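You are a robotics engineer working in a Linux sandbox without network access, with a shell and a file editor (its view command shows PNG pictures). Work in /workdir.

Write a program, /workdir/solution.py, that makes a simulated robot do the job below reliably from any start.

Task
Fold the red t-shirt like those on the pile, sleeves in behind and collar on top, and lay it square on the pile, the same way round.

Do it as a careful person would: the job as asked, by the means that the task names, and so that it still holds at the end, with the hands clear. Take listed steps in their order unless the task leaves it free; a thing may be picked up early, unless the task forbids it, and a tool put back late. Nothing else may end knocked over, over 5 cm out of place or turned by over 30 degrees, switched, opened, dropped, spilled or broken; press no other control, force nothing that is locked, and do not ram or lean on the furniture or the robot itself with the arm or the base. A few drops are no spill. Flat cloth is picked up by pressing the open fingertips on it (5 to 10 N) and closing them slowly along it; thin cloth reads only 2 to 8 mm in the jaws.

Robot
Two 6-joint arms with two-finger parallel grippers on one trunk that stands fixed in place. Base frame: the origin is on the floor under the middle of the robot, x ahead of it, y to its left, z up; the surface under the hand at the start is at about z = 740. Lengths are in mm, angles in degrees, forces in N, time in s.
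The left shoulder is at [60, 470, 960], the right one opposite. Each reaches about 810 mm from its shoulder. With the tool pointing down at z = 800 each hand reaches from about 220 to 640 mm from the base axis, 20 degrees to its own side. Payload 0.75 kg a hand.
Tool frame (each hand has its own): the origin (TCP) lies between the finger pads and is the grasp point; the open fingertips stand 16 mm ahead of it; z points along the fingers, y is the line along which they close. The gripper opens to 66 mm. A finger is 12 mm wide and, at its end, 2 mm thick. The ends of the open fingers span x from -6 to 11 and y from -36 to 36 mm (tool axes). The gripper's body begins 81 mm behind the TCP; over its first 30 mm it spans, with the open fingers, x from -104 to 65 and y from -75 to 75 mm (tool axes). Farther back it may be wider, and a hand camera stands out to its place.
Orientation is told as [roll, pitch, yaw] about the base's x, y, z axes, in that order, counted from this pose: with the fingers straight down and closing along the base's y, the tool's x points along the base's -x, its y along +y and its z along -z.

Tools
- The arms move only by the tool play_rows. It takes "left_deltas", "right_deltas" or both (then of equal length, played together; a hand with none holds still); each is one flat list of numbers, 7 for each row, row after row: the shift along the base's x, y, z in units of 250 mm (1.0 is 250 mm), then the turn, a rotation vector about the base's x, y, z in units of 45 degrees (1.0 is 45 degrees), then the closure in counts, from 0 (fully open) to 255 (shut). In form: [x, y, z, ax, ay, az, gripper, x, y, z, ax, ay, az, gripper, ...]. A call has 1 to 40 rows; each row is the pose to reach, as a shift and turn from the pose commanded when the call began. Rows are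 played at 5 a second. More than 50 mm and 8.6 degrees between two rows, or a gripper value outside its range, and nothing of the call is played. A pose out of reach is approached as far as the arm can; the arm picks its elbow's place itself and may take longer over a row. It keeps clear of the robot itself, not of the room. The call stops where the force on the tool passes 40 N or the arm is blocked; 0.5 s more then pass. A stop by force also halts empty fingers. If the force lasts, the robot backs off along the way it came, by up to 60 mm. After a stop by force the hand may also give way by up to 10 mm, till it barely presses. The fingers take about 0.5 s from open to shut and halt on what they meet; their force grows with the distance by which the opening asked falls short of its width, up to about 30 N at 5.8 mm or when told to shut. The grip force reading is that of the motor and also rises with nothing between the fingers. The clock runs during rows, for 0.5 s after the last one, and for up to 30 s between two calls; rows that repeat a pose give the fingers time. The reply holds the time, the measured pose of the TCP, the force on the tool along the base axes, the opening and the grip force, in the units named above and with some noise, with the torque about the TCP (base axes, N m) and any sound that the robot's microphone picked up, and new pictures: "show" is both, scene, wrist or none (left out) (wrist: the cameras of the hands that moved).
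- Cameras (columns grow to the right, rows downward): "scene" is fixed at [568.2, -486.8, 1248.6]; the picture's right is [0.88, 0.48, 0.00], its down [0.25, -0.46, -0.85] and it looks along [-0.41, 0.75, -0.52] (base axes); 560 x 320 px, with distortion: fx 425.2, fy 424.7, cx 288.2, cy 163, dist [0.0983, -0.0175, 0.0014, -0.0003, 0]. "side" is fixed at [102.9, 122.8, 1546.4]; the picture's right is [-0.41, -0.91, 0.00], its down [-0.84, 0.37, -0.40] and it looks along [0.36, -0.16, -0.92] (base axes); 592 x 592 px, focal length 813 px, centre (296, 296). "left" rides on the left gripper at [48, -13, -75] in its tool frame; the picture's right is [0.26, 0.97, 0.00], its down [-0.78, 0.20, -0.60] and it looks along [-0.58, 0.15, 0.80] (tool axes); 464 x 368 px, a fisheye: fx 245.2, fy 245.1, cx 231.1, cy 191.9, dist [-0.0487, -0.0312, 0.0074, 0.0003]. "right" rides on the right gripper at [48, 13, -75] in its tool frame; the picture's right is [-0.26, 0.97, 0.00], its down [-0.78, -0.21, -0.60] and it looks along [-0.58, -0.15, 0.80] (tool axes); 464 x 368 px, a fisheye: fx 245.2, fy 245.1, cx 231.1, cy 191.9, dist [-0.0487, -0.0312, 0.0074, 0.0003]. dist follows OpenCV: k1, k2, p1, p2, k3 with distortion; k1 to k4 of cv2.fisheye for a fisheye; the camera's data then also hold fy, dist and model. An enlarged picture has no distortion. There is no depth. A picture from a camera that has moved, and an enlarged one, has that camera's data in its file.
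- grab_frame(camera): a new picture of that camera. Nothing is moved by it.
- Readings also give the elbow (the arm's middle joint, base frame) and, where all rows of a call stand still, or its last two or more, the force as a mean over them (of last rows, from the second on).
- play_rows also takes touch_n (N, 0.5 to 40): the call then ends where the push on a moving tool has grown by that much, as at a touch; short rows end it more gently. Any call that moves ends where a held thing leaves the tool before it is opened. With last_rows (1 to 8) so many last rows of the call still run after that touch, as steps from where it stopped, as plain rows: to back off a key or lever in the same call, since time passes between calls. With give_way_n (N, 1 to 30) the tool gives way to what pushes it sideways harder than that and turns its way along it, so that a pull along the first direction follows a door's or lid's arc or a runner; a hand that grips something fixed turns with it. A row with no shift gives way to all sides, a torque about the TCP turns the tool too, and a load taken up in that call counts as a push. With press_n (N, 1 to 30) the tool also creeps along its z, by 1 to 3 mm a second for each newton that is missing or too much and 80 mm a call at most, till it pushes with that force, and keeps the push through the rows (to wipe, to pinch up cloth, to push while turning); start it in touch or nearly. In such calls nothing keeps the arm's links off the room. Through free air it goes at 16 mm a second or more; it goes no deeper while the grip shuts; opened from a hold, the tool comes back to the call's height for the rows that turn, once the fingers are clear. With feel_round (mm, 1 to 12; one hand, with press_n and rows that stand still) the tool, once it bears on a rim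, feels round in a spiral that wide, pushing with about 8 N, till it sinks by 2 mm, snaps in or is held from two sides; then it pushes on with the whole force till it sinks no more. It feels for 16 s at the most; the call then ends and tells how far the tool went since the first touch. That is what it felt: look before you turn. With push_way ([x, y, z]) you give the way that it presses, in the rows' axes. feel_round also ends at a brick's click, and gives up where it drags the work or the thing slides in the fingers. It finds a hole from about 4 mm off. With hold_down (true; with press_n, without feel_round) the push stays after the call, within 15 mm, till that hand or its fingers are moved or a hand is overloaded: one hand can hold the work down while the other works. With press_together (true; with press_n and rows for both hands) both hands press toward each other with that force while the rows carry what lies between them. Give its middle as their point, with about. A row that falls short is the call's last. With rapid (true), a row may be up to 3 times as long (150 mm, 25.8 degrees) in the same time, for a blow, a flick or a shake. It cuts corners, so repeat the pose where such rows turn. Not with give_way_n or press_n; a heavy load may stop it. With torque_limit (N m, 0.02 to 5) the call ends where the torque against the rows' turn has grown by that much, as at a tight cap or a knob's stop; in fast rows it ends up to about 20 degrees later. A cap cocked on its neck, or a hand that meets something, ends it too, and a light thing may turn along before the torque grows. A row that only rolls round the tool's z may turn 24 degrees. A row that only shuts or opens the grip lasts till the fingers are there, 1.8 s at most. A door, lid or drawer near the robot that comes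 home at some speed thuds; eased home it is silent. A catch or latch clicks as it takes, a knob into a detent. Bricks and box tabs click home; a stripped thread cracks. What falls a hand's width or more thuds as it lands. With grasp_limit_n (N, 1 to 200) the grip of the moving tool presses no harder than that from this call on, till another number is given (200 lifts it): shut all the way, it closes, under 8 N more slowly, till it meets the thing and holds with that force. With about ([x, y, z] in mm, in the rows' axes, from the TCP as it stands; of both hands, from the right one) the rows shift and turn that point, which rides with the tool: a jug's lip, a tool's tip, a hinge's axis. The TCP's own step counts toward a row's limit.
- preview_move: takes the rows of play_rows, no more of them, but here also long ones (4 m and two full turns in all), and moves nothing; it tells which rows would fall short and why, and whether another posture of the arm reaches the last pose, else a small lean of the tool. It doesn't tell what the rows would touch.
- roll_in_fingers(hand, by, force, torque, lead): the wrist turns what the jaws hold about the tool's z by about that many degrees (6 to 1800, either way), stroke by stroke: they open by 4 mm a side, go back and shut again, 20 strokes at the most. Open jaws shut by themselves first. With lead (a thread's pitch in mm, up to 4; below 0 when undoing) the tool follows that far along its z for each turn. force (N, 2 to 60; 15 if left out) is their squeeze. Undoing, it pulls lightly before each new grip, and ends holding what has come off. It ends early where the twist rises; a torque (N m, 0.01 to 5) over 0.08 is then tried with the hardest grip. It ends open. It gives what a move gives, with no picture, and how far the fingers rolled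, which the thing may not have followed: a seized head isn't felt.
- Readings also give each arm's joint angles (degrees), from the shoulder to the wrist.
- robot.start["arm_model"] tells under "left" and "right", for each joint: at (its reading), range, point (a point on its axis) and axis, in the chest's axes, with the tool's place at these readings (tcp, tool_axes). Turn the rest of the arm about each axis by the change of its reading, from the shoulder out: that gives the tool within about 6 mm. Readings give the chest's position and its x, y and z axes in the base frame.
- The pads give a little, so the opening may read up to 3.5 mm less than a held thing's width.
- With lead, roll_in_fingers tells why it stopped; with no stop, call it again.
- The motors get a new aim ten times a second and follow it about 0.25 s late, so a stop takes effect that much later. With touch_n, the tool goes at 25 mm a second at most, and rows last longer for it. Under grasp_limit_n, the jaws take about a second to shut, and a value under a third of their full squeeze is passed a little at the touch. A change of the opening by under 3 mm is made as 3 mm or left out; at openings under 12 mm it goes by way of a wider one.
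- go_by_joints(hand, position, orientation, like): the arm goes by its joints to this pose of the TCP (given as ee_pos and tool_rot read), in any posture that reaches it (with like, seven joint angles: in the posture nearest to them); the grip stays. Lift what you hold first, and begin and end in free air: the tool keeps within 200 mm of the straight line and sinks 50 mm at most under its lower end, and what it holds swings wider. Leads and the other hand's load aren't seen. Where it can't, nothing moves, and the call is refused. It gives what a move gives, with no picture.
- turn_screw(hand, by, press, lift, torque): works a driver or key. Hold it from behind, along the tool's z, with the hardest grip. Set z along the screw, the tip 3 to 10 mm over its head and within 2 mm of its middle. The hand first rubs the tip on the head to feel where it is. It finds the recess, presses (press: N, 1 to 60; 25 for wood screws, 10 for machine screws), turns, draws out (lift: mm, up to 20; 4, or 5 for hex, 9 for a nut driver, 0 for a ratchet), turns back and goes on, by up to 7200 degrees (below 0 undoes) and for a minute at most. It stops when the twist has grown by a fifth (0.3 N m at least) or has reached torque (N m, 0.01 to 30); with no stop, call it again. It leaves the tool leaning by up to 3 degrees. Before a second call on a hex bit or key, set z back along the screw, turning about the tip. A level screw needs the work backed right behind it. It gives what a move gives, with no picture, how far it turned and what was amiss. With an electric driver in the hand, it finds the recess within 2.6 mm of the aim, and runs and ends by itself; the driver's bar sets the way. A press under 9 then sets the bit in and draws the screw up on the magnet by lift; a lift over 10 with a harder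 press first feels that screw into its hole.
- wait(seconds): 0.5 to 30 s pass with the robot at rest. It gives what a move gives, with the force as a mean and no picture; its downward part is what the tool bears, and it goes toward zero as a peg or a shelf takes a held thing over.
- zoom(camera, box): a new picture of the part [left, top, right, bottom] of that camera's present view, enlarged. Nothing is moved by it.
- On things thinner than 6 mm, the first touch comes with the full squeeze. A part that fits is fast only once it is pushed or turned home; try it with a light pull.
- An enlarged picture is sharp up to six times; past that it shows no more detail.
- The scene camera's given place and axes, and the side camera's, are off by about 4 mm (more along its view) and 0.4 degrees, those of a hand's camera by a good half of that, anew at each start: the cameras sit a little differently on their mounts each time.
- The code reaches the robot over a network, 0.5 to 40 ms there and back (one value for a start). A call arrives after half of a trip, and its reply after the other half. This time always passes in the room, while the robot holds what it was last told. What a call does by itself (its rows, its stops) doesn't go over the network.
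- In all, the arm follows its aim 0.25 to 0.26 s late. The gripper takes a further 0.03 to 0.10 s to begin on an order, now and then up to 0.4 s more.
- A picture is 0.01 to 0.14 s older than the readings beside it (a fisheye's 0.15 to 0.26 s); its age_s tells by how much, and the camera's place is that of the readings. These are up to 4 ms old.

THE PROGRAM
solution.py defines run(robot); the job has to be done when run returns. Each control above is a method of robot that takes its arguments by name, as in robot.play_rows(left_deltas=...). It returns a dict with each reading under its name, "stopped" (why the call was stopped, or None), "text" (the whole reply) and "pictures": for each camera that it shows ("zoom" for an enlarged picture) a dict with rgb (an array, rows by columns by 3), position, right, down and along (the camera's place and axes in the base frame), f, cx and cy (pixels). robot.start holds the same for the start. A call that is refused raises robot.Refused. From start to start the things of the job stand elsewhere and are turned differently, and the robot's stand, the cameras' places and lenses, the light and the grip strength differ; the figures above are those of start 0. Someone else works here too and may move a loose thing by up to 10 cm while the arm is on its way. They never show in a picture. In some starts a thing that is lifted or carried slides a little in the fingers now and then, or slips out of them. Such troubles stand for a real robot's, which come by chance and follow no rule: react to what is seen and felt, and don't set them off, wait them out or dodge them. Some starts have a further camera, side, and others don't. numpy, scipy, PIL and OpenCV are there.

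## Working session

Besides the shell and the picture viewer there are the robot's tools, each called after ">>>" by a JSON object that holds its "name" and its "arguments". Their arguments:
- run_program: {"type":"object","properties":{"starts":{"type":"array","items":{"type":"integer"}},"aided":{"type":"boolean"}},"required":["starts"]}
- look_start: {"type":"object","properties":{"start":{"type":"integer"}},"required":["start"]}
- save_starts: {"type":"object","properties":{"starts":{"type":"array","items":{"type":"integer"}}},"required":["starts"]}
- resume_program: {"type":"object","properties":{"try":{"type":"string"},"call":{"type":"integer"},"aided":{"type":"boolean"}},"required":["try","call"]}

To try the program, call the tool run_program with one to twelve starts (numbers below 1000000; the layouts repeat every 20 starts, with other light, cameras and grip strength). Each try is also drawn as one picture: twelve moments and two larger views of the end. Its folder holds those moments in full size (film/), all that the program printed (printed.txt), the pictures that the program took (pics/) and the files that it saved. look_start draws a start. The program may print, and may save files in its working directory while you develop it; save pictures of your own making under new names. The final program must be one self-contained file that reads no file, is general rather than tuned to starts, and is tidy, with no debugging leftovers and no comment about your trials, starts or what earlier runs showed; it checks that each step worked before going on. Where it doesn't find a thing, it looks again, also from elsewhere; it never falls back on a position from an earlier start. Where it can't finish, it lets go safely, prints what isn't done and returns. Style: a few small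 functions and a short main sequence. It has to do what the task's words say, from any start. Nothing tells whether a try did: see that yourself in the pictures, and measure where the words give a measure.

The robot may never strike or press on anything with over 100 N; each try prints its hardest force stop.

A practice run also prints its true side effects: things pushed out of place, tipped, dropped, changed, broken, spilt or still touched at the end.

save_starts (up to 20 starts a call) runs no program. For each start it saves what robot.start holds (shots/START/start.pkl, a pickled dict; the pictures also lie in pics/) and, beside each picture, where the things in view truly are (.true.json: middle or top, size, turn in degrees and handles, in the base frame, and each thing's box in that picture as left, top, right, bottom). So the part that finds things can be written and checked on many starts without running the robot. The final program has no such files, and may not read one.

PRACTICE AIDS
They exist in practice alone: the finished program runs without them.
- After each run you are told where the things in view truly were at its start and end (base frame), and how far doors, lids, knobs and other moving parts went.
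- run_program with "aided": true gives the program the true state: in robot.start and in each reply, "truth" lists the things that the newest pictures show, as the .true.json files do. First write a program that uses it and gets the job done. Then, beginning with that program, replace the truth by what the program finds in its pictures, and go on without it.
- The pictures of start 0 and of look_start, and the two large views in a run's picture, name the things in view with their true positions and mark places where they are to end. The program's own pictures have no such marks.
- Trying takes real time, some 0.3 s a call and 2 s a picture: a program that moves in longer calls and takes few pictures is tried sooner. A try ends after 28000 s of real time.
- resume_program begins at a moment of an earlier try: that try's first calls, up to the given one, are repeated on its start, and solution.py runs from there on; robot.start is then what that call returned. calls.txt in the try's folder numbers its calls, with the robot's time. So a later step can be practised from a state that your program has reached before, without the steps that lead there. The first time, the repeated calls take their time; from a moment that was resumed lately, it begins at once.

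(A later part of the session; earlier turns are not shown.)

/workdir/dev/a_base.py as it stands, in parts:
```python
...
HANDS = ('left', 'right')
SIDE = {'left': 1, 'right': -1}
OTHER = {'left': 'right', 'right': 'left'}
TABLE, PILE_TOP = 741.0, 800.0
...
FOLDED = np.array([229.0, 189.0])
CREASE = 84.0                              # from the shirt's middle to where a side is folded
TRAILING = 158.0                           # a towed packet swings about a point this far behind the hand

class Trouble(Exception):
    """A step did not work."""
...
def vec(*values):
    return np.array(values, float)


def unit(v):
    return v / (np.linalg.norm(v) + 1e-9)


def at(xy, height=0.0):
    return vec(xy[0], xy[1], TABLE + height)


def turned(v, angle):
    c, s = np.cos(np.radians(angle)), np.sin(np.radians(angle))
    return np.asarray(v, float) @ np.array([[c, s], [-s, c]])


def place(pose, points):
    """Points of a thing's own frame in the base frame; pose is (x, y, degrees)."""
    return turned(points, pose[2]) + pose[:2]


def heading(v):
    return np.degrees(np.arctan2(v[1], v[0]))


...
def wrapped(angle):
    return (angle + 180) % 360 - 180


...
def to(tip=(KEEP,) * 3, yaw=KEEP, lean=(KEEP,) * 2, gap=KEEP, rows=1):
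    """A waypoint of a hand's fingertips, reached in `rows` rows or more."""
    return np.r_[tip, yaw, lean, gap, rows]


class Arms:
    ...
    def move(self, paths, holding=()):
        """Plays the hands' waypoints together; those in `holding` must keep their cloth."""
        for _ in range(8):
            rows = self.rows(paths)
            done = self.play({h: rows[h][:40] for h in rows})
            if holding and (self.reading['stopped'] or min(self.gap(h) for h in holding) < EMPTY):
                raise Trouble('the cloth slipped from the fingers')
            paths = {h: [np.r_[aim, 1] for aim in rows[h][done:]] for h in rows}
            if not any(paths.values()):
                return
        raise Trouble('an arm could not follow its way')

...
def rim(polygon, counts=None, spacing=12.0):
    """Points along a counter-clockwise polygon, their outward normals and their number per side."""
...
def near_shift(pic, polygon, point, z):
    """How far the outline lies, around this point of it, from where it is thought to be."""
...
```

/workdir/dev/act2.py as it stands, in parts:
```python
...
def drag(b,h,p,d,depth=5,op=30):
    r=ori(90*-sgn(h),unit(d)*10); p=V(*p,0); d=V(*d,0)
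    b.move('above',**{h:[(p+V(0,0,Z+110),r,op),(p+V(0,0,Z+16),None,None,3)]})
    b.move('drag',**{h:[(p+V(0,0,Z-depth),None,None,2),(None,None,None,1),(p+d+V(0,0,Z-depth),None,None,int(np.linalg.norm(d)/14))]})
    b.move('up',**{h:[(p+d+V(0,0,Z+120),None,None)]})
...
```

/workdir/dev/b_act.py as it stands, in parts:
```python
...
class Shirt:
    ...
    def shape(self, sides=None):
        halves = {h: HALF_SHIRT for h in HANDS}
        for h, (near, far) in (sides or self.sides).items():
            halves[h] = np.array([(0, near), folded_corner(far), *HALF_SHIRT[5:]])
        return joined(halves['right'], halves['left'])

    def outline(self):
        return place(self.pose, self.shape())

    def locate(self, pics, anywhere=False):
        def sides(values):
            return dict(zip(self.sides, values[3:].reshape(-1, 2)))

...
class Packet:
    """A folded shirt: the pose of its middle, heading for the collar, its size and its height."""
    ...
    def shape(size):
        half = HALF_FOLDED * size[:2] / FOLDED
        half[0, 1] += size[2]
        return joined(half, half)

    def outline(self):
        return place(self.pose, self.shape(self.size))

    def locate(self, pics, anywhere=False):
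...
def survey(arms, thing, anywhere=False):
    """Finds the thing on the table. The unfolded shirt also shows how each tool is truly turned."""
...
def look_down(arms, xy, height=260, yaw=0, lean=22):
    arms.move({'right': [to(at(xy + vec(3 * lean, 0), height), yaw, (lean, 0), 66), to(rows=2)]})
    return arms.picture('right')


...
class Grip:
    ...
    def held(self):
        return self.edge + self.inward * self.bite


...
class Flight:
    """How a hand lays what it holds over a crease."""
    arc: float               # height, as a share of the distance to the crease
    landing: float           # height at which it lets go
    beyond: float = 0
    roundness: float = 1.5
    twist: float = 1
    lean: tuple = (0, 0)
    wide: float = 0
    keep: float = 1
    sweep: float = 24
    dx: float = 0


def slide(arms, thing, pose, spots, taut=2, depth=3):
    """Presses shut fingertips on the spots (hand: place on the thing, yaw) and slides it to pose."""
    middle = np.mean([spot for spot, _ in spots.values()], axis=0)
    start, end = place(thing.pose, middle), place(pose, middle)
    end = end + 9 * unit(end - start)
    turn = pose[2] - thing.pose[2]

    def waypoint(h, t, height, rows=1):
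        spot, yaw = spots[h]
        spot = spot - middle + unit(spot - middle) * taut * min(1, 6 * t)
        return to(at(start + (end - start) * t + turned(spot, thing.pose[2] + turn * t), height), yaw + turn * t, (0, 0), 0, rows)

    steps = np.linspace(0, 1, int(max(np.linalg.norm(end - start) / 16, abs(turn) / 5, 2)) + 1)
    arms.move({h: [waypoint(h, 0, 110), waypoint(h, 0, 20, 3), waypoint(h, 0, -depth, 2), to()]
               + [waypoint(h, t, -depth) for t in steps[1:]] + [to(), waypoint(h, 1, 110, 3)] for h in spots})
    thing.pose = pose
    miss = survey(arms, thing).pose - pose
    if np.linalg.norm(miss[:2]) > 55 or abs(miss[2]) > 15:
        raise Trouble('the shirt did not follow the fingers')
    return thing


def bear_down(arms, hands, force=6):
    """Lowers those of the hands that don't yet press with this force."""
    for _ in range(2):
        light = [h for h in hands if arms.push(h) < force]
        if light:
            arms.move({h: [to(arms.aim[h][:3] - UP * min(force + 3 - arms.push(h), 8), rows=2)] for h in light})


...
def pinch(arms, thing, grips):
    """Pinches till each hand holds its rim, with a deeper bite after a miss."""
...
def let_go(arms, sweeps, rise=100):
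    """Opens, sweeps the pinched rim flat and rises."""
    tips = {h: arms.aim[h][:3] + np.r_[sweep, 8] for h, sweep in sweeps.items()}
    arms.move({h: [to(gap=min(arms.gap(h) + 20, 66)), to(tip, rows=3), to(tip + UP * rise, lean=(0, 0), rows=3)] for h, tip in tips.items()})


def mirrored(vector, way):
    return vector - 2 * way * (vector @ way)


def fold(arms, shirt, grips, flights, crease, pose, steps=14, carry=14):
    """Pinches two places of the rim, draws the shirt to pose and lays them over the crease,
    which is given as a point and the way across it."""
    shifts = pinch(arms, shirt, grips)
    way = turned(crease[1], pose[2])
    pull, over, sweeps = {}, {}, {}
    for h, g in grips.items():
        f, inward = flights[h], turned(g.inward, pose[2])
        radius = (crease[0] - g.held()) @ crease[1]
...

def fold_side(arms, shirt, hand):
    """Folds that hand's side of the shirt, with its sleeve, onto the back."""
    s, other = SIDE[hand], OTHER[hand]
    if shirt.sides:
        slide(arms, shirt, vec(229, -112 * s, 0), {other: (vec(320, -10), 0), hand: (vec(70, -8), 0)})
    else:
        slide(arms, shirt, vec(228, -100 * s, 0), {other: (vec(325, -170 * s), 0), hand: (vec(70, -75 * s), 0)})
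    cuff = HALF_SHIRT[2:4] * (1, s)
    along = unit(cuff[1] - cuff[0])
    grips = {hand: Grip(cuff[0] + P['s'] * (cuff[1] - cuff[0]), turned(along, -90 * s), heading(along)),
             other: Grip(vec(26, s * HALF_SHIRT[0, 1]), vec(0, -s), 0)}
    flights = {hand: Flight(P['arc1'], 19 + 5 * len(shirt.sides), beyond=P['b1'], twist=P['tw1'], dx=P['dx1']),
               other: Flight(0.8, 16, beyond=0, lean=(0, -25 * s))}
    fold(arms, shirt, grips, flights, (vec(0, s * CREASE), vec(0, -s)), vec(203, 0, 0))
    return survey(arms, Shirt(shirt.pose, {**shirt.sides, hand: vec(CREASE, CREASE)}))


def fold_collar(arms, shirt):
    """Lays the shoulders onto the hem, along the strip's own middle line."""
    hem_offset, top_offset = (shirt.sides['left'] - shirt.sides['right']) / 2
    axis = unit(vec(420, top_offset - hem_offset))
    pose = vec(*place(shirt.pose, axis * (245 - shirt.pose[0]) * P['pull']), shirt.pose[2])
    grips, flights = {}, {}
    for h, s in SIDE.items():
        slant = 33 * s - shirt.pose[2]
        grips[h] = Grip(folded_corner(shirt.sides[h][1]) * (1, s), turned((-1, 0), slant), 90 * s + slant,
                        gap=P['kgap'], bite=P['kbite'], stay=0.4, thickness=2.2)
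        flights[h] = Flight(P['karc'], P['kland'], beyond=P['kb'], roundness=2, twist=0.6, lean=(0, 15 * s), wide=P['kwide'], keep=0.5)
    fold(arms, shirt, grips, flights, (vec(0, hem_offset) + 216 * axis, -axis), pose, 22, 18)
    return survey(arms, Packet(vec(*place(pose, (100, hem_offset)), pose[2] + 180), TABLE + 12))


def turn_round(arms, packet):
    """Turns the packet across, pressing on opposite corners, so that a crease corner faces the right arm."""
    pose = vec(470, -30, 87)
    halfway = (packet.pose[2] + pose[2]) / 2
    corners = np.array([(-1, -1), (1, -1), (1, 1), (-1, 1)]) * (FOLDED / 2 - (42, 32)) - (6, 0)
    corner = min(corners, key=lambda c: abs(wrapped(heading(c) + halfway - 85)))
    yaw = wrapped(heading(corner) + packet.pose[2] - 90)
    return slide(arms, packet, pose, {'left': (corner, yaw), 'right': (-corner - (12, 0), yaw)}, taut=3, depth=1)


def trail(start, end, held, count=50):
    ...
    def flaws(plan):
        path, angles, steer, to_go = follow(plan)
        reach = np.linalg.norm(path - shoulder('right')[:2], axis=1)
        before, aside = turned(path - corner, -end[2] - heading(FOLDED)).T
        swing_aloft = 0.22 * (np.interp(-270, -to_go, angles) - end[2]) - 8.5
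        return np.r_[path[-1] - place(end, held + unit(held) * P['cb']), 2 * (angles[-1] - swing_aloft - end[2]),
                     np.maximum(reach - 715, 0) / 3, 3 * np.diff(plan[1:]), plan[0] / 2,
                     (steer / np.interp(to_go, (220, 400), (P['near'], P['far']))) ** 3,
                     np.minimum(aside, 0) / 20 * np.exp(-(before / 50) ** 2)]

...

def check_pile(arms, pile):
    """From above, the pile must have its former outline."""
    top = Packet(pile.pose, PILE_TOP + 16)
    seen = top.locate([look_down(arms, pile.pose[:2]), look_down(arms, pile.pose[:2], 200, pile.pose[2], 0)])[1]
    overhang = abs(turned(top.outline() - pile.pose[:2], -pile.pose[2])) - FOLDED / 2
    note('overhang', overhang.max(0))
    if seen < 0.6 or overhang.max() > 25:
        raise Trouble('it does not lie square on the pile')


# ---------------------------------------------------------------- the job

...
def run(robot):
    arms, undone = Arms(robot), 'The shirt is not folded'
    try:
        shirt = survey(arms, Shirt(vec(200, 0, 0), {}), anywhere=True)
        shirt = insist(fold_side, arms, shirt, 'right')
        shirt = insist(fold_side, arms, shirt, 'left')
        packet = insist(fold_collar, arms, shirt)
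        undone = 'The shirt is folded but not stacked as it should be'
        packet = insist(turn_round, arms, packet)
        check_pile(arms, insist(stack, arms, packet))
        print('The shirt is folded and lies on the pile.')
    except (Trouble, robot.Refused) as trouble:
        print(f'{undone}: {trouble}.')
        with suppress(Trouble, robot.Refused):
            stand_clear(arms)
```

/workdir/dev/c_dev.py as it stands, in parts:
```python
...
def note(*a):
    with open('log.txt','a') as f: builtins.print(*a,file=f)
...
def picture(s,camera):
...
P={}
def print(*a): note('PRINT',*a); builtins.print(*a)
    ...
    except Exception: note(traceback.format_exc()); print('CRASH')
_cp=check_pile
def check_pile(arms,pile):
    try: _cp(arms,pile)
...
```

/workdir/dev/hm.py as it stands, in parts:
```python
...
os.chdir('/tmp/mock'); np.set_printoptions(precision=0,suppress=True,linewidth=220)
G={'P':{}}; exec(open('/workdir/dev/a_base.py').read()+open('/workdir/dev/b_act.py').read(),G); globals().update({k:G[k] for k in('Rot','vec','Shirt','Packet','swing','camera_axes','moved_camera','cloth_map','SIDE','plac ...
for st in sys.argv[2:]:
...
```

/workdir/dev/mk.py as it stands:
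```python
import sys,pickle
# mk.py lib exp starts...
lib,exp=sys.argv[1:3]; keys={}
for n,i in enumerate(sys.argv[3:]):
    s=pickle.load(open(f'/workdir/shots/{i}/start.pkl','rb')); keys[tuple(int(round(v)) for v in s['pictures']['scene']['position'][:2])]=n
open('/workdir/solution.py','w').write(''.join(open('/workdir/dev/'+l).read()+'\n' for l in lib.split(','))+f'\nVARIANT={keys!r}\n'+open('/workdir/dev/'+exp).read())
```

```bash
cd /workdir/dev; cp b_act.py old_b19.py; python3 - <<'E'
b=open('b_act.py').read()
old=b[b.index("def slide("):b.index("def bear_down(")]
new='''def drag(arms, thing, pose, spots, level, taut=0):
    """Presses shut fingertips down to level on the spots (hand: place on the thing, yaw)
    and draws the thing to pose."""
    middle = np.mean([spot for spot, _ in spots.values()], axis=0)
    start, end = place(thing.pose, middle), place(pose, middle)
    end = end + (9 if level < 30 else P['nover']) * unit(end - start)
    turn = pose[2] - thing.pose[2]

    def waypoint(h, t, height, rows=1):
        spot, yaw = spots[h]
        spot = spot - middle + unit(spot - middle) * taut * min(1, 6 * t)
        tip = at(start + (end - start) * t + turned(spot, thing.pose[2] + turn * t), level + height)
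        return to(tip, yaw + turn * t, (0, 0), 0, rows)

    steps = np.linspace(0, 1, int(max(np.linalg.norm(end - start) / 16, abs(turn) / 5, 3)) + 1)
    if level > 30:
        arms.move({h: [waypoint(h, 0, 110), waypoint(h, 0, 23, 3), waypoint(h, 0, 0, 2), to()] for h in spots})
        arms.move({h: [waypoint(h, t, 0) for t in steps[1:]] + [to()] for h in spots})
        arms.move({h: [waypoint(h, 1, 110, 3)] for h in spots})
        return
    arms.move({h: [waypoint(h, 0, 110), waypoint(h, 0, 23, 3), waypoint(h, 0, 0, 2), to()]
               + [waypoint(h, t, 0) for t in steps[1:]] + [to(), waypoint(h, 1, 110, 3)] for h in spots})
    thing.pose = pose


def slide(arms, thing, pose, spots, level=-3, taut=2):
    """Drags the thing over the table to pose and sees that it got there."""
    drag(arms, thing, pose, spots, level, taut)
    miss = survey(arms, thing).pose - pose
    if np.linalg.norm(miss[:2]) > 55 or abs(miss[2]) > 15:
        raise Trouble('the shirt did not follow the fingers')
    return thing


'''
b=b.replace(old,new).replace("taut=3, depth=1)","level=-1, taut=3)")
old=b[b.index("def fold("):b.index("def fold_side(")]
new='''def drift_of_hem(arms, shirt):
    """How far the hem lies to one side of where it is thought to be."""
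    corners = {h: place(shirt.pose, (0, s * shirt.sides[h][0])) for h, s in SIDE.items()}
    shifts = [near_shift(arms.picture(h), shirt.outline(), corners[h], shirt.z) for h in HANDS]
    note('drift', shifts)
    shifts = [shift for shift in shifts if shift is not None]
    if not shifts:
        raise Trouble('the hem is not where it was seen')
    return np.mean(shifts, axis=0) * (0, 1)


def fold(arms, shirt, grips, flights, crease, pose, steps=14, carry=14, drift=None):
    """Pinches two places of the rim, draws the shirt to pose and lays them over the crease,
    which is given as a point and the way across it. `drift` tells in flight how to mend the aim."""
    shifts = pinch(arms, shirt, grips)
    way = turned(crease[1], pose[2])
    pull, over, sweeps = {}, {}, {}
    for h, g in grips.items():
        f, inward = flights[h], turned(g.inward, pose[2])
        radius = (crease[0] - g.held()) @ crease[1]
        a = place(pose, g.held() + (0, f.wide * SIDE[h]))
        a, b = a + shifts[h], a + way * (2 * radius + f.beyond) + (shifts[h] if not drift else (shifts[h] - shifts[OTHER[h]]) / 4)
        yaw, twist = g.yaw + pose[2], 2 * f.twist * wrapped(heading(way) - heading(inward))
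        pull[h] = [to(at(a, carry), yaw, (0, 0), rows=max(np.linalg.norm(at(a) - arms.aim[h][:3]) / 20, 2))]
        over[h] = np.array([to(at(a + (b - a) * t, radius * f.arc * (1 - abs(2 * t - 1) ** f.roundness) + carry + (f.landing - carry) * t),
                            yaw + twist * t, vec(*f.lean) * t) for t in np.linspace(0, 1, steps + 1)[1:]])
        sweeps[h] = -f.sweep * mirrored(inward, way)
    arms.move(pull, holding=grips)
    shirt.pose = pose
    try:
        if drift:
            flown = round(0.6 * steps)
            arms.move({h: over[h][:flown] for h in over}, holding=grips)
            mend = np.linspace(0.4, 1, steps - flown)[:, None] * np.r_[drift(arms, shirt), np.zeros(6)]
            over = {h: over[h][flown:] + mend for h in over}
        arms.move(over, holding=grips)
    except Trouble:
        arms.move(pull)
        raise
    let_go(arms, sweeps)


'''
b=b.replace(old,new).replace(", dx=P['dx1'])",")").replace(", keep=0.5)",")").replace("    keep: float = 1\n","").replace("    dx: float = 0\n","")
b=b.replace(" * P['pull'])",")").replace("pose, 22, 18)","pose, 22, 18, drift_of_hem)")
b=b.replace("0.22 * (np.interp(-270, -to_go, angles) - end[2]) - 8.5","0.1 * (np.interp(-270, -to_go, angles) - end[2]) - 6")
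old=b[b.index("def check_pile("):b.index("# ---------------------------------------------------------------- the job")]
new='''def top_of(arms, pile):
    """How the new shirt lies on the pile."""
    top = Packet(pile.pose, PILE_TOP + 16)
    if top.locate([look_down(arms, pile.pose[:2]), look_down(arms, pile.pose[:2], 200, pile.pose[2], 0)])[1] < 0.5:
        raise Trouble('it is not seen on the pile')
    return top


def best_spot(top, pose):
    """The place from which one fingertip draws the packet most nearly to pose."""
    shift, turn = turned(pose[:2] - top.pose[:2], -top.pose[2]), np.radians(pose[2] - top.pose[2])
    spots = rim(np.array([(-1, -1), (1, -1), (1, 1), (-1, 1)]) * (FOLDED / 2 - (48, 36)) - (10, 0))[0]
    levers = turned(spots, 90)
    strokes = shift + turn * levers
    spins = np.sum(levers * strokes, axis=1) / (GYRATION ** 2 + np.sum(spots ** 2, axis=1))
    left_over = abs(spins - turn) * np.hypot(np.linalg.norm(spots, axis=1), GYRATION)
    leading = np.sum(spots * strokes, axis=1) / np.linalg.norm(strokes, axis=1)
    return spots[np.argmin(left_over - leading / 15)]


def square_up(arms, pile):
    """Nudges the new shirt with a fingertip till it lies square on the pile."""
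    goal = vec(*place(pile.pose, (-4, -2)), pile.pose[2])
    for nudges_left in (3, 2, 1, 0):
        top = top_of(arms, pile)
        off = np.linalg.norm(top.outline() - place(goal, top.shape(top.size)), axis=1).max()
        if off < P['nok'] or not nudges_left:
            break
        spot = best_spot(top, goal)
        note('nudge', round(off), spot, turned(place(goal, spot) - place(top.pose, spot), -pile.pose[2]))
        drag(arms, top, goal, {'right': (spot, pile.pose[2])}, PILE_TOP - TABLE + P['nlevel'])
    if off > 25:
        raise Trouble('it does not lie square on the pile')


'''
b=b.replace(old,new).replace("check_pile(arms, insist","square_up(arms, insist")
open('b_act.py','w').write(b)
a=open('a_base.py').read()
a=a.replace("TRAILING = 158.0 ","GYRATION = 78.0                            # of a packet's friction about its middle\nTRAILING = 158.0 ")
a=a.replace("            if not any(paths.values()):","            if not any(paths.values()):")
open('a_base.py','w').write(a)
c=open('c_dev.py').read()
c=c.replace("_cp=check_pile\ndef check_pile","_cp=square_up\ndef square_up")
open('c_dev.py','w').write(c)
E
cat > e15.py <<'E'
BASE=dict(s=0.84,arc1=0.65,b1=-4,tw1=1.15,kgap=52,kbite=38,karc=0.9,kland=32,kb=24,kwide=4,
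  ctilt=10,cland=14,cb=14,near=17,far=62,h0=103,ch=127,cpeak=0.5,nok=8,nlevel=3,nover=5)
VAR=[dict(nlevel=(1,5,9)[i%3],**({'noside':1} if i%4==0 else {})) for i in range(12)]
E
cd ..; python3 dev/mk.py a_base.py,b_act.py,c_dev.py e15.py 22 18 14 30 32 37 29 31 23 24 27 28; cd dev; for s in 22 14; do timeout 300 python3 mock.py $s | tail -3; done; tail -22 /tmp/mock/log.txt | cut -c1-200; python3 - <<'E'
import numpy as np
G={}; exec(open('/workdir/solution.py').read(),G); vec=G['vec']
for e in [(-5,-15,-4.5),(-4,-2,8),(5,-9,-1.7),(-10,8,2.3),(3,-2,-3.5),(0,12,0),(12,0,0),(-12,0,0)]:
    t=G['Packet'](vec(*e),816); s=G['best_spot'](t,vec(0,0,0)); print(e,s.round(),(s-G['place'](t.pose,s)).round())
E
```

```text
stack: the pile is not found; trying again
The shirt is folded but not stacked as it should be: the pile is not found.
22 time 115 calls 102 pile [ 305. -353.    1.]
The shirt is folded and lies on the pile.
14 time 121 calls 92 pile [ 442. -400.  -24.]
  look_down:467 t=91.1/4 r aim=[ 366.9 -430.1  851.   -25.1    0.     0. ] lag=[-0.  0. -0.] F=[0, 0, 7] gap=66.0
  look_down:467 t=92.6/5 r aim=[ 446.7 -401.2  921.   -25.1    0.     0. ] lag=[-0.  0. -0.] F=[0, 0, 7] gap=66.0
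pile [ 449.1 -404.1  -23.9] None [252.8 201.   10.4] seen 0.98
TRUE top [442.0, -400.0, 792.0] -24.0 0
  pinch_once:567 t=95.7/5 r aim=[ 537.4 -138.5  793.    42.     4.5   -9.4] lag=[ 0. -0. -0.] F=[0, 0, 7] gap=57.976470588235294
  pinch_once:575 t=97.0/5 r aim=[ 537.5 -138.   762.    42.     4.5   -9.4] lag=[ 0. -0. -0.] F=[0, 0, 7] gap=57.976470588235294
  pinch_once:575 t=97.9/5 r aim=[ 537.5 -138.   739.    42.     4.5   -9.4] lag=[ 0. -0. -0.] F=[0, 0, 7] gap=57.976470588235294
  pinch_once:578 t=99.6/5 r aim=[ 531.7 -131.7  735.    42.     4.5   -9.4] lag=[ 0. -0. -0.] F=[0, 0, 7] gap=5.5
  pinch_once:579 t=100.5/5 r aim=[ 531.7 -131.7  751.    42.     4.5   -9.4] lag=[ 0. -0. -0.] F=[0, 0, 7] gap=5.5
pinch right 5.5 shift [0.1 0.5] lean [ 4.5 -9.4] skew [-0.2  0.3 -0. ]
tow [469.  -30.2  87. ] [ 449.1 -404.1  -23.9] [-84.5 -53.7] [ 89.2  27.9 -21.  -23.4 -17.6 -50.8 -78.6 -42.5 -24.9 -26.2] turn at corner 43.458239568462645
  stack:732 t=109.0/5 r aim=[ 526.4 -431.5  858.2  -38.7    0.     0. ] lag=[ 0.  0. -0.] F=[0, 0, 7] gap=5.5
  stack:732 t=111.7/5 r aim=[ 331.1 -423.   814.   -69.9    0.     0. ] lag=[ 0.  0. -0.] F=[0, 0, 7] gap=5.5
  let_go:601 t=113.6/5 r aim=[ 301.2 -434.6  922.   -69.9    0.     0. ] lag=[ 0.  0. -0.] F=[0, 0, 7] gap=25.623529411764704
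  look_down:467 t=116.3/5 r aim=[ 515.1 -404.1 1001.     0.    22.     0. ] lag=[ 0.  0. -0.] F=[0, 0, 7] gap=66.0
  look_down:467 t=118.0/5 r aim=[ 449.1 -404.1  941.   -23.9    0.     0. ] lag=[ 0.  0. -0.] F=[0, 0, 7] gap=66.0
pile [ 447.7 -401.9  -24.1] None [230.  182.2   9.8] seen 0.84
TRUE top [442.0, -400.0, 792.0] -24.0 0
TRUE red {'centre': [421.0, 0.0, 742.0], 'corners': [[536.0, -253.0, 743.0], [536.0, 252.0, 743.0], [190.0, 166.0, 742.0], [189.0, -167.0, 742.0]], 'top_z': 748.0, 'own_corners': [[189.0, -167.0, 742.
TRUE top [442.0, -400.0, 792.0] -24.0 0
  square_up:882 t=121.3/5 r aim=[ 359.8 -506.7  911.    66.1  -10.1  -22.9] lag=[ 0. -0. -0.] F=[0, 0, 7] gap=66.0
PRINT The shirt is folded and lies on the pile.
(-5, -15, -4.5) [44. 58.] [ 1. 19.]
(-4, -2, 8) [44. 58.] [13. -4.]
(5, -9, -1.7) [-16.  58.] [-7.  9.]
(-10, 8, 2.3) [ 56. -23.] [  9. -10.]
(3, -2, -3.5) [-64.  58.] [-7. -2.]
(0, 12, 0) [ -4. -58.] [  0. -12.]
(12, 0, 0) [-76.   0.] [-12.   0.]
(-12, 0, 0) [56.  0.] [12.  0.]
```

```bash
cd /workdir; ls; ls dev runs; wc -l dev/a_base.py dev/b_act.py dev/c_dev.py dev/e15.py; cat dev/a_base.py
```

```text
dev
pics
runs
shots
solution.py
start0
dev:
a_base.py
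act1.py
act2.py
at.py
b_act.py
c_dev.py
cam.py
ck.py
e1.py
e10.py
e11.py
e12.py
e13.py
e14.py
e15.py
e2.py
e3.py
e4.py
e5.py
e6.py
e7.py
e8.py
e9.py
hm.py
lefts.py
lib0.py
lib1.py
m1.png
m2.png
m3.png
mf.py
mix.py
mk.py
mock.py
montage.py
off.py
old_a11.py
old_a13.py
old_a14.py
old_a16.py
old_a17.py
old_b10.py
old_b11.py
old_b13.py
old_b14.py
old_b16.py
old_b17.py
old_b19.py
old_b9.py
piles.py
pk.py
pr.py
pt.py
rp.py
rw.py
see.py
sf.py
st.py
st1.py
st2.py
st3.py
st4.py
st5.py
stages.py
sv.py
t1.py
t2.py
t3.py
t4.py
t5.py
tb.py
tc.py
te.py
tf.py
tl.py
tops.py
tp.py
vis1.py
zs.py

runs:
002_start19
004_start119
004_start19
004_start59
005_start1
005_start11
005_start119
005_start13
005_start139
005_start14
005_start17
005_start19
005_start24
005_start29
005_start39
005_start59
006_start1
006_start11
006_start119
006_start13
006_start139
006_start14
006_start17
006_start19
006_start24
006_start29
006_start39
006_start59
007_start1
007_start11
007_start119
007_start13
007_start139
007_start14
007_start17
007_start19
007_start24
007_start29
007_start39
007_start59
008_start1
008_start11
008_start119
008_start13
008_start139
008_start14
008_start17
008_start19
008_start24
008_start29
008_start39
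008_start59
009_start1
009_start11
009_start119
009_start13
009_start139
009_start14
009_start17
009_start19
009_start24
009_start29
009_start39
009_start59
010_start1
010_start11
010_start119
010_start13
010_start139
010_start14
010_start17
010_start19
010_start24
010_start29
010_start39
010_start59
011_start1
011_start11
011_start119
011_start13
011_start139
011_start14
011_start17
011_start19
011_start24
011_start29
011_start39
011_start59
012_start1
012_start11
012_start119
012_start13
012_start139
012_start14
012_start17
012_start19
012_start24
012_start29
012_start39
012_start59
013_start10
013_start12
013_start15
013_start18
013_start2
013_start3
013_start31
013_start4
013_start7
013_start79
013_start8
013_start9
014_start10
014_start12
014_start14
014_start15
014_start17
014_start2
014_start3
014_start31
014_start4
014_start7
014_start79
014_start8
016_start10
016_start12
016_start15
016_start17
016_start30
016_start32
016_start35
016_start37
016_start50
016_start52
016_start55
016_start57
017_start0
017_start1
017_start11
017_start13
017_start14
017_start16
017_start18
017_start2
017_start5
017_start6
017_start8
017_start9
018_start18
019_start10
019_start11
019_start12
019_start14
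019_start15
019_start17
019_start18
019_start2
019_start3
019_start4
019_start7
019_start9
  365 dev/a_base.py
  443 dev/b_act.py
   72 dev/c_dev.py
    3 dev/e15.py
  883 total
import re
from contextlib import suppress
from dataclasses import dataclass

import cv2
import numpy as np
from scipy.optimize import least_squares
from scipy.spatial.transform import Rotation as Rot

HANDS = ('left', 'right')
SIDE = {'left': 1, 'right': -1}
OTHER = {'left': 'right', 'right': 'left'}
TABLE, PILE_TOP = 741.0, 800.0
PLATFORM_X, PLATFORM_Z = 180.0, 832.0      # front edge of the robot's own stand
FINGERS_DOWN = Rot.from_matrix(np.diag([-1.0, 1.0, -1.0]))
KEEP = np.nan
EMPTY = 0.6                                # fingers that read less hold nothing
UP = np.array([0.0, 0.0, 1.0])
TIP, WRIST, FOREARM = 16.0, 216.0, 292.0   # TCP to fingertips, fingertips to wrist, wrist to elbow

# Half the outline of a T-shirt, hem to neck: (along from the hem, across from the middle).
HALF_SHIRT = np.array([(0, 166), (265, 166), (247, 205), (343, 260), (407, 143),
                       (444, 50), (436, 29), (433, 0)], float)
# The same for a folded one, from its middle, and its length and width.
HALF_FOLDED = np.array([(-114.5, 84), (92, 94.5), (114.5, 48), (106, 28), (103, 0)])
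FOLDED = np.array([229.0, 189.0])
CREASE = 84.0                              # from the shirt's middle to where a side is folded
GYRATION = 78.0                            # of a packet's friction about its middle
TRAILING = 158.0                           # a towed packet swings about a point this far behind the hand


class Trouble(Exception):
    """A step did not work."""


# ---------------------------------------------------------------- geometry

def vec(*values):
    return np.array(values, float)


def unit(v):
    return v / (np.linalg.norm(v) + 1e-9)


def at(xy, height=0.0):
    return vec(xy[0], xy[1], TABLE + height)


def turned(v, angle):
    c, s = np.cos(np.radians(angle)), np.sin(np.radians(angle))
    return np.asarray(v, float) @ np.array([[c, s], [-s, c]])


def place(pose, points):
    """Points of a thing's own frame in the base frame; pose is (x, y, degrees)."""
    return turned(points, pose[2]) + pose[:2]


def heading(v):
    return np.degrees(np.arctan2(v[1], v[0]))


def joined(right, left):
    """A counter-clockwise outline from its two halves."""
    return np.r_[right * (1, -1), left[-2::-1]]


def wrapped(angle):
    return (angle + 180) % 360 - 180


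# ---------------------------------------------------------------- arms

def shoulder(hand):
    return vec(60, 470 * SIDE[hand], 960)


def swing(hand, tip):
    """How the arm is swung about its upright axis to be at this place."""
    return Rot.from_euler('z', heading(tip - shoulder(hand)), degrees=True)


def fingers(rot):
    return (rot * FINGERS_DOWN).apply([0, 0, 1])


def leaning(lean):
    """The turn that tips the wrist along `lean`, by as many degrees as that is long."""
    return Rot.from_rotvec(np.radians(lean) @ np.array([[0, 1, 0], [-1, 0, 0]]))


def to(tip=(KEEP,) * 3, yaw=KEEP, lean=(KEEP,) * 2, gap=KEEP, rows=1):
    """A waypoint of a hand's fingertips, reached in `rows` rows or more."""
    return np.r_[tip, yaw, lean, gap, rows]


class Arms:
    """Both arms, driven by waypoints."""

    def __init__(self, robot):
        self.robot = robot
        self.reading = robot.start
        self.fixed_cameras = [c for c in robot.start['pictures'] if c not in HANDS]
        self.skew = {h: Rot.identity() for h in HANDS}     # true turn of a tool against its reading
        self.sent, self.aim = {}, {}
        for h in HANDS:
            self.take_stock(h, self.gap(h))

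    def take_stock(self, hand, gap):
        """Takes the measured pose for the commanded one."""
        tip, rot = self.sent[hand] = self.tip(hand), self.rot(hand)
        rot = self.skew_at(hand, tip) * rot
        wrist = -fingers(rot)
        lean = unit(wrist[:2]) * np.degrees(np.arccos(min(wrist[2], 1)))
        self.aim[hand] = np.r_[tip, np.degrees((leaning(lean).inv() * rot).as_rotvec()[2]), lean, gap]

    def rot(self, hand):
        return Rot.from_euler('xyz', self.reading[hand + '_tool_rot'], degrees=True)

    def tip(self, hand):
        return vec(*self.reading[hand + '_ee_pos']) + TIP * fingers(self.rot(hand))

    def gap(self, hand):
        return self.reading[hand + '_finger_gap']

    def push(self, hand):
        return self.reading[hand + '_wrist_force'][2]

    def lag(self, hand):
        return self.tip(hand) - self.aim[hand][:3]

    def skew_at(self, hand, tip):
        return swing(hand, tip) * self.skew[hand] * swing(hand, tip).inv()

    def reaching(self, hand, tip, lean, way):
        """`lean`, with as much added along `way` as the arm needs to get the fingertips to tip."""
        leans = lean + np.arange(0, 45, 0.25)[:, None] * way
        x, y, up = (tip - shoulder(hand) - WRIST * fingers(self.skew_at(hand, tip).inv() * leaning(leans))).T
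        out = np.maximum(np.hypot(x, y), 400)
        beyond = np.maximum(np.hypot(out, up) - 582, np.hypot(out - 299, np.minimum(up - 60, 0)) - FOREARM)
        return leans[np.argmin(np.maximum(beyond, 0))]

    def posture(self, hand, aim):
        """Fingertips and turn of the tool for an aim, leaning clear of the stand and into reach."""
        tip, yaw, lean = vec(max(aim[0], PLATFORM_X + 20), *aim[1:3]), aim[3], aim[4:6].copy()
        crowding = PLATFORM_X + 86 - tip[0] - max(tip[2] - TABLE - 25, 0) / 2
        lean[0] = max(lean[0], 0.42 * crowding)
        lean = self.reaching(hand, tip, lean, unit((shoulder(hand) - tip)[:2]))
        return tip, self.skew_at(hand, tip).inv() * leaning(lean) * Rot.from_euler('z', yaw, degrees=True)

    def rows(self, paths):
        """For each hand, the aims of rows that are short enough and lead through its waypoints."""
        aims = {h: [self.aim[h]] for h in paths}
        for waypoints in zip(*paths.values()):
            goals = {h: np.where(np.isnan(w[:7]), aims[h][-1], w[:7]) for h, w in zip(paths, waypoints)}
            count = int(np.ceil(max(w[7] for w in waypoints)))
            while True:
                steps = {h: np.linspace(aims[h][-1], goals[h], count + 1) for h in paths}
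                poses = [[self.sent[h] if len(aims[h]) == 1 else self.posture(h, steps[h][0])]
                         + [self.posture(h, aim) for aim in steps[h][1:]] for h in paths]
                longest = max(max(np.linalg.norm(b[0] - a[0]) / 45, np.degrees((b[1] * a[1].inv()).magnitude()) / 8.3)
                              for row in poses for a, b in zip(row, row[1:]))
                if longest < 1 or count > 60:
                    break
                count = max(count + 1, int(count * longest))
            for h in paths:
                aims[h] += list(steps[h][1:])
        return {h: aims[h][1:] for h in paths}

    def deltas(self, hand, aims):
        tip0, rot0 = self.sent[hand]
        flat = []
        for aim in aims:
            tip, rot = self.posture(hand, aim)
            flat += ((tip - tip0 - TIP * (fingers(rot) - fingers(rot0))) / 250).tolist()
            flat += (np.degrees((rot * rot0.inv()).as_rotvec()) / 45).tolist()
            flat.append(int(round(255 * (1 - np.clip(aim[6], 0, 66) / 66))))
        return flat

    def move(self, paths, holding=()):
        """Plays the hands' waypoints together; those in `holding` must keep their cloth."""
        for _ in range(8):
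            rows = self.rows(paths)
            done = self.play({h: rows[h][:40] for h in rows})
            if holding and (self.reading['stopped'] or min(self.gap(h) for h in holding) < EMPTY):
                raise Trouble('the cloth slipped from the fingers')
            paths = {h: [np.r_[aim, 1] for aim in rows[h][done:]] for h in rows}
            if not any(paths.values()):
                return
        raise Trouble('an arm could not follow its way')

    def play(self, aims):
        """One call. Gives the number of rows that are done with."""
        self.reading = self.robot.play_rows(**{h + '_deltas': self.deltas(h, aims[h]) for h in aims})
        stop, text = self.reading['stopped'], self.reading['text']
        cut = re.search(r'(?:stopped in|as far as the arm can:) row (\d+)', text)
        for h in aims:
            self.aim[h] = aims[h][:int(cut[1]) if cut else None][-1]
            self.sent[h] = self.posture(h, self.aim[h])
            if stop or cut:
                self.take_stock(h, self.aim[h][6])
        if stop and 'left the tool' not in text:
            raise Trouble(f'an arm was stopped ({stop})')
        return int(cut[1]) - bool(stop) if cut else len(aims[h])

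    def picture(self, camera):
        pic = dict(self.robot.grab_frame(camera=camera)['pictures'][camera])
        if camera in HANDS:
            pic.update(hand=camera, tip=self.tip(camera))
            pic = moved_camera(pic, np.r_[0, 0, 0, self.skew_at(camera, pic['tip']).as_rotvec()])
        pic['map'] = cloth_map(pic['rgb'])
        return pic


# ---------------------------------------------------------------- seeing

def cloth_map(rgb):
    """Per pixel: +1 on red cloth, -1 on the bare top, 0 on what is dark, such as the robot."""
    rgb = cv2.GaussianBlur(rgb.astype(np.float32), (0, 0), 0.7) + 4
    red = np.log(rgb) @ np.float32([1, -1.5, 0.5])
    lit = rgb[..., 0] > 0.42 * np.percentile(rgb[..., 0], 85)
    low, high = np.percentile(red[lit], [3, 97])
    for _ in range(6):
        split = low + np.clip((high - low) / 2, 0.13, 0.24)
        above = red[lit] > split
        low, high = np.median(red[lit][~above]), np.median(red[lit][above]) if above.any() else high
    return (np.clip((red - split) / (0.6 * (split - low)), -1, 1) * lit).astype(np.float32)


def moved_camera(pic, change):
    """The picture with its camera shifted by change[:3] and turned by change[3:]."""
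    turn = Rot.from_rotvec(change[3:]).as_matrix()
    pivot = np.asarray(pic.get('tip', pic['position']), float)
    return {**pic, 'position': pivot + turn @ (pic['position'] - pivot) + change[:3],
            **{axis: turn @ pic[axis] for axis in ('right', 'down', 'along')}}


def camera_axes(pic):
    return np.array([pic['right'], pic['down'], pic['along']], float)


def pixels(pic, points):
    x, y, z = np.moveaxis((points - pic['position']) @ camera_axes(pic).T, -1, 0)
    off_axis = np.hypot(x, y) + 1e-9
    angle = np.arctan2(off_axis, z)
    if pic.get('model') == 'fisheye':
        scale = angle * np.polyval([*pic['dist'][3::-1], 1], angle ** 2) / off_axis
        x, y, seen = x * scale, y * scale, angle < 1.05
    else:
        k1, k2, p1, p2, k3 = pic.get('dist', np.zeros(5))
        x, y, seen = x / np.maximum(z, 1), y / np.maximum(z, 1), angle < 0.85
        r2 = x * x + y * y
        scale = np.polyval([k3, k2, k1, 1], r2)
        x, y = (x * scale + 2 * p1 * x * y + p2 * (r2 + 2 * x * x),
                y * scale + 2 * p2 * x * y + p1 * (r2 + 2 * y * y))
    cx, _, cz = pic['position']
    over_stand = points[..., 0] + (cx - points[..., 0]) * (PLATFORM_Z - points[..., 2]) / (cz - points[..., 2])
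    seen &= (over_stand > PLATFORM_X + 4) | (cx > PLATFORM_X)
    u, v = pic['f'] * x + pic['cx'] - 0.5, pic.get('fy', pic['f']) * y + pic['cy'] - 0.5
    return np.where(seen, u, -9).astype(np.float32), v.astype(np.float32)


def cloth_at(pic, xy, z):
    """The cloth map at a 2-D array of places at height z; 0 where the camera doesn't see."""
    points = np.dstack([xy, np.broadcast_to(z, xy.shape[:2])])
    return cv2.remap(pic['map'], *pixels(pic, points), cv2.INTER_LINEAR)


def rim(polygon, counts=None, spacing=12.0):
    """Points along a counter-clockwise polygon, their outward normals and their number per side."""
    sides = np.roll(polygon, -1, 0) - polygon
    lengths = np.linalg.norm(sides, axis=1)
    if counts is None:
        counts = np.maximum(np.round(lengths / spacing).astype(int) - 1, 0)
    side = np.repeat(np.arange(len(polygon)), counts)
    share = np.concatenate([np.arange(1, n + 1) / (n + 1) for n in counts])
    normals = sides[:, ::-1] * (1, -1) / lengths[:, None]
    return polygon[side] + sides[side] * share[:, None], normals[side], counts


def edge_offsets(pic, points, normals, z, span):
    """How far out along each normal the nearest edge of cloth lies; nan where none is seen."""
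    steps = np.arange(-span - 8, span + 8.5)
    value = cloth_at(pic, points[:, None] + normals[:, None] * steps[:, None], z)
    mean = cv2.blur(value, (7, 1))
    here, beyond = value[:, 8:-8], value[:, 9:-7]
    edge = (mean[:, 3:-13] > 0.6) & (mean[:, 13:-3] < -0.6) & (here >= 0) & (beyond < 0)
    nearest = np.argmin(np.where(edge, abs(steps[8:-8]), np.inf), axis=1)
    offsets = steps[8:-8] + here / np.maximum(here - beyond, 1e-6)
    return np.where(edge.any(1), offsets[np.arange(len(points)), nearest], np.nan)


def fit(outline, guess, spread, pics, z, spans=(40, 16, 8)):
    """Fits outline(parameters) to the edges in the pictures, with each camera free to sit a
    little off. Gives the parameters, the pictures set right and the share of the rim seen."""
    n, counts = len(guess), rim(outline(guess))[2]
    prior = np.r_[guess, np.zeros(6 * len(pics))]
    scale = np.concatenate([spread] + [[4, 4, 4, .04, .04, .04] if 'hand' in pic else [3, 3, 3, .006, .006, .006]
                                       for pic in pics])

    def unpack(free):
        values = prior + free * scale
        return values[:n], [moved_camera(pic, c) for pic, c in zip(pics, values[n:].reshape(-1, 6))]

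    def misses(free, sightings, noise):
        values, views = unpack(free)
        points, normals, _ = rim(outline(values), counts)
        out = [free]
        for view, (seen, rays) in zip(views, sightings):
            rays, eye = rays @ camera_axes(view), view['position']
            hits = eye[:2] + rays[:, :2] * (z - eye[2]) / rays[:, 2:]
            miss = np.sum((hits - points[seen]) * normals[seen], axis=1) / noise
            out.append(0.5 * miss / (1 + miss ** 2) ** 0.25)
        return np.concatenate(out)

    free = np.zeros(len(prior))
    for span in spans:
        values, views = unpack(free)
        points, normals, _ = rim(outline(values), counts)
        sightings = []
        for view in views:
            offsets = edge_offsets(view, points, normals, z, span)
            seen = np.isfinite(offsets)
            hits = np.c_[(points + normals * offsets[:, None])[seen], np.full(seen.sum(), z)]
            sightings.append((seen, (hits - view['position']) @ camera_axes(view).T))
        free = least_squares(misses, free, args=(sightings, span / 8), max_nfev=15).x
    return (*unpack(free), np.any([seen for seen, _ in sightings], axis=0).mean())


def rough_pose(shape, pics, z, box, angles):
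    """The pose in box (x0, x1, y0, y1) at which the polygon `shape` best covers red cloth."""
    cell, half = 6.0, 55
    xs, ys = (np.arange(lo - half * cell, hi + half * cell, cell) for lo, hi in (box[:2], box[2:]))
    grid = np.dstack(np.meshgrid(xs, ys))
    top = np.clip(sum(cloth_at(pic, grid, z) for pic in pics), -1, 1)
    middle = (shape.min(0) + shape.max(0)) / 2
    best = (-np.inf, None)
    for angle in angles:
        inside = np.zeros((2 * half + 1,) * 2, np.float32)
        cv2.fillPoly(inside, [np.int32(np.round(turned(shape - middle, angle) / cell + half))], 1)
        scores = cv2.matchTemplate(top, 2 * inside - cv2.dilate(inside, np.ones((11, 11))), cv2.TM_CCORR)
        _, score, _, (i, j) = cv2.minMaxLoc(scores)
        if score > best[0]:
            best = (score, vec(*(grid[j + half, i + half] - turned(middle, angle)), angle))
    return best[1]


def near_shift(pic, polygon, point, z):
    """How far the outline lies, around this point of it, from where it is thought to be."""
    points, normals, _ = rim(polygon, spacing=4)
    near = np.linalg.norm(points - point, axis=1) < 70
    points, normals, change = points[near], normals[near], np.zeros(3)
    arm = points - point
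    effect = np.c_[normals, (arm[:, 0] * normals[:, 1] - arm[:, 1] * normals[:, 0]) / 100]
    for span in (25, 10):
        expected = effect @ change
        offsets = expected + edge_offsets(pic, points + normals * expected[:, None], normals, z, span)
        seen = np.isfinite(offsets)
        if seen.sum() < 5:
            return None
        weight = 1 / (1 + (np.linalg.norm(arm, axis=1) / 25) ** 2)[seen]
        change = least_squares(lambda c: np.r_[(effect[seen] @ c - offsets[seen]) * weight, c / 15],
                               change, loss='soft_l1').x
    return change[:2]
```

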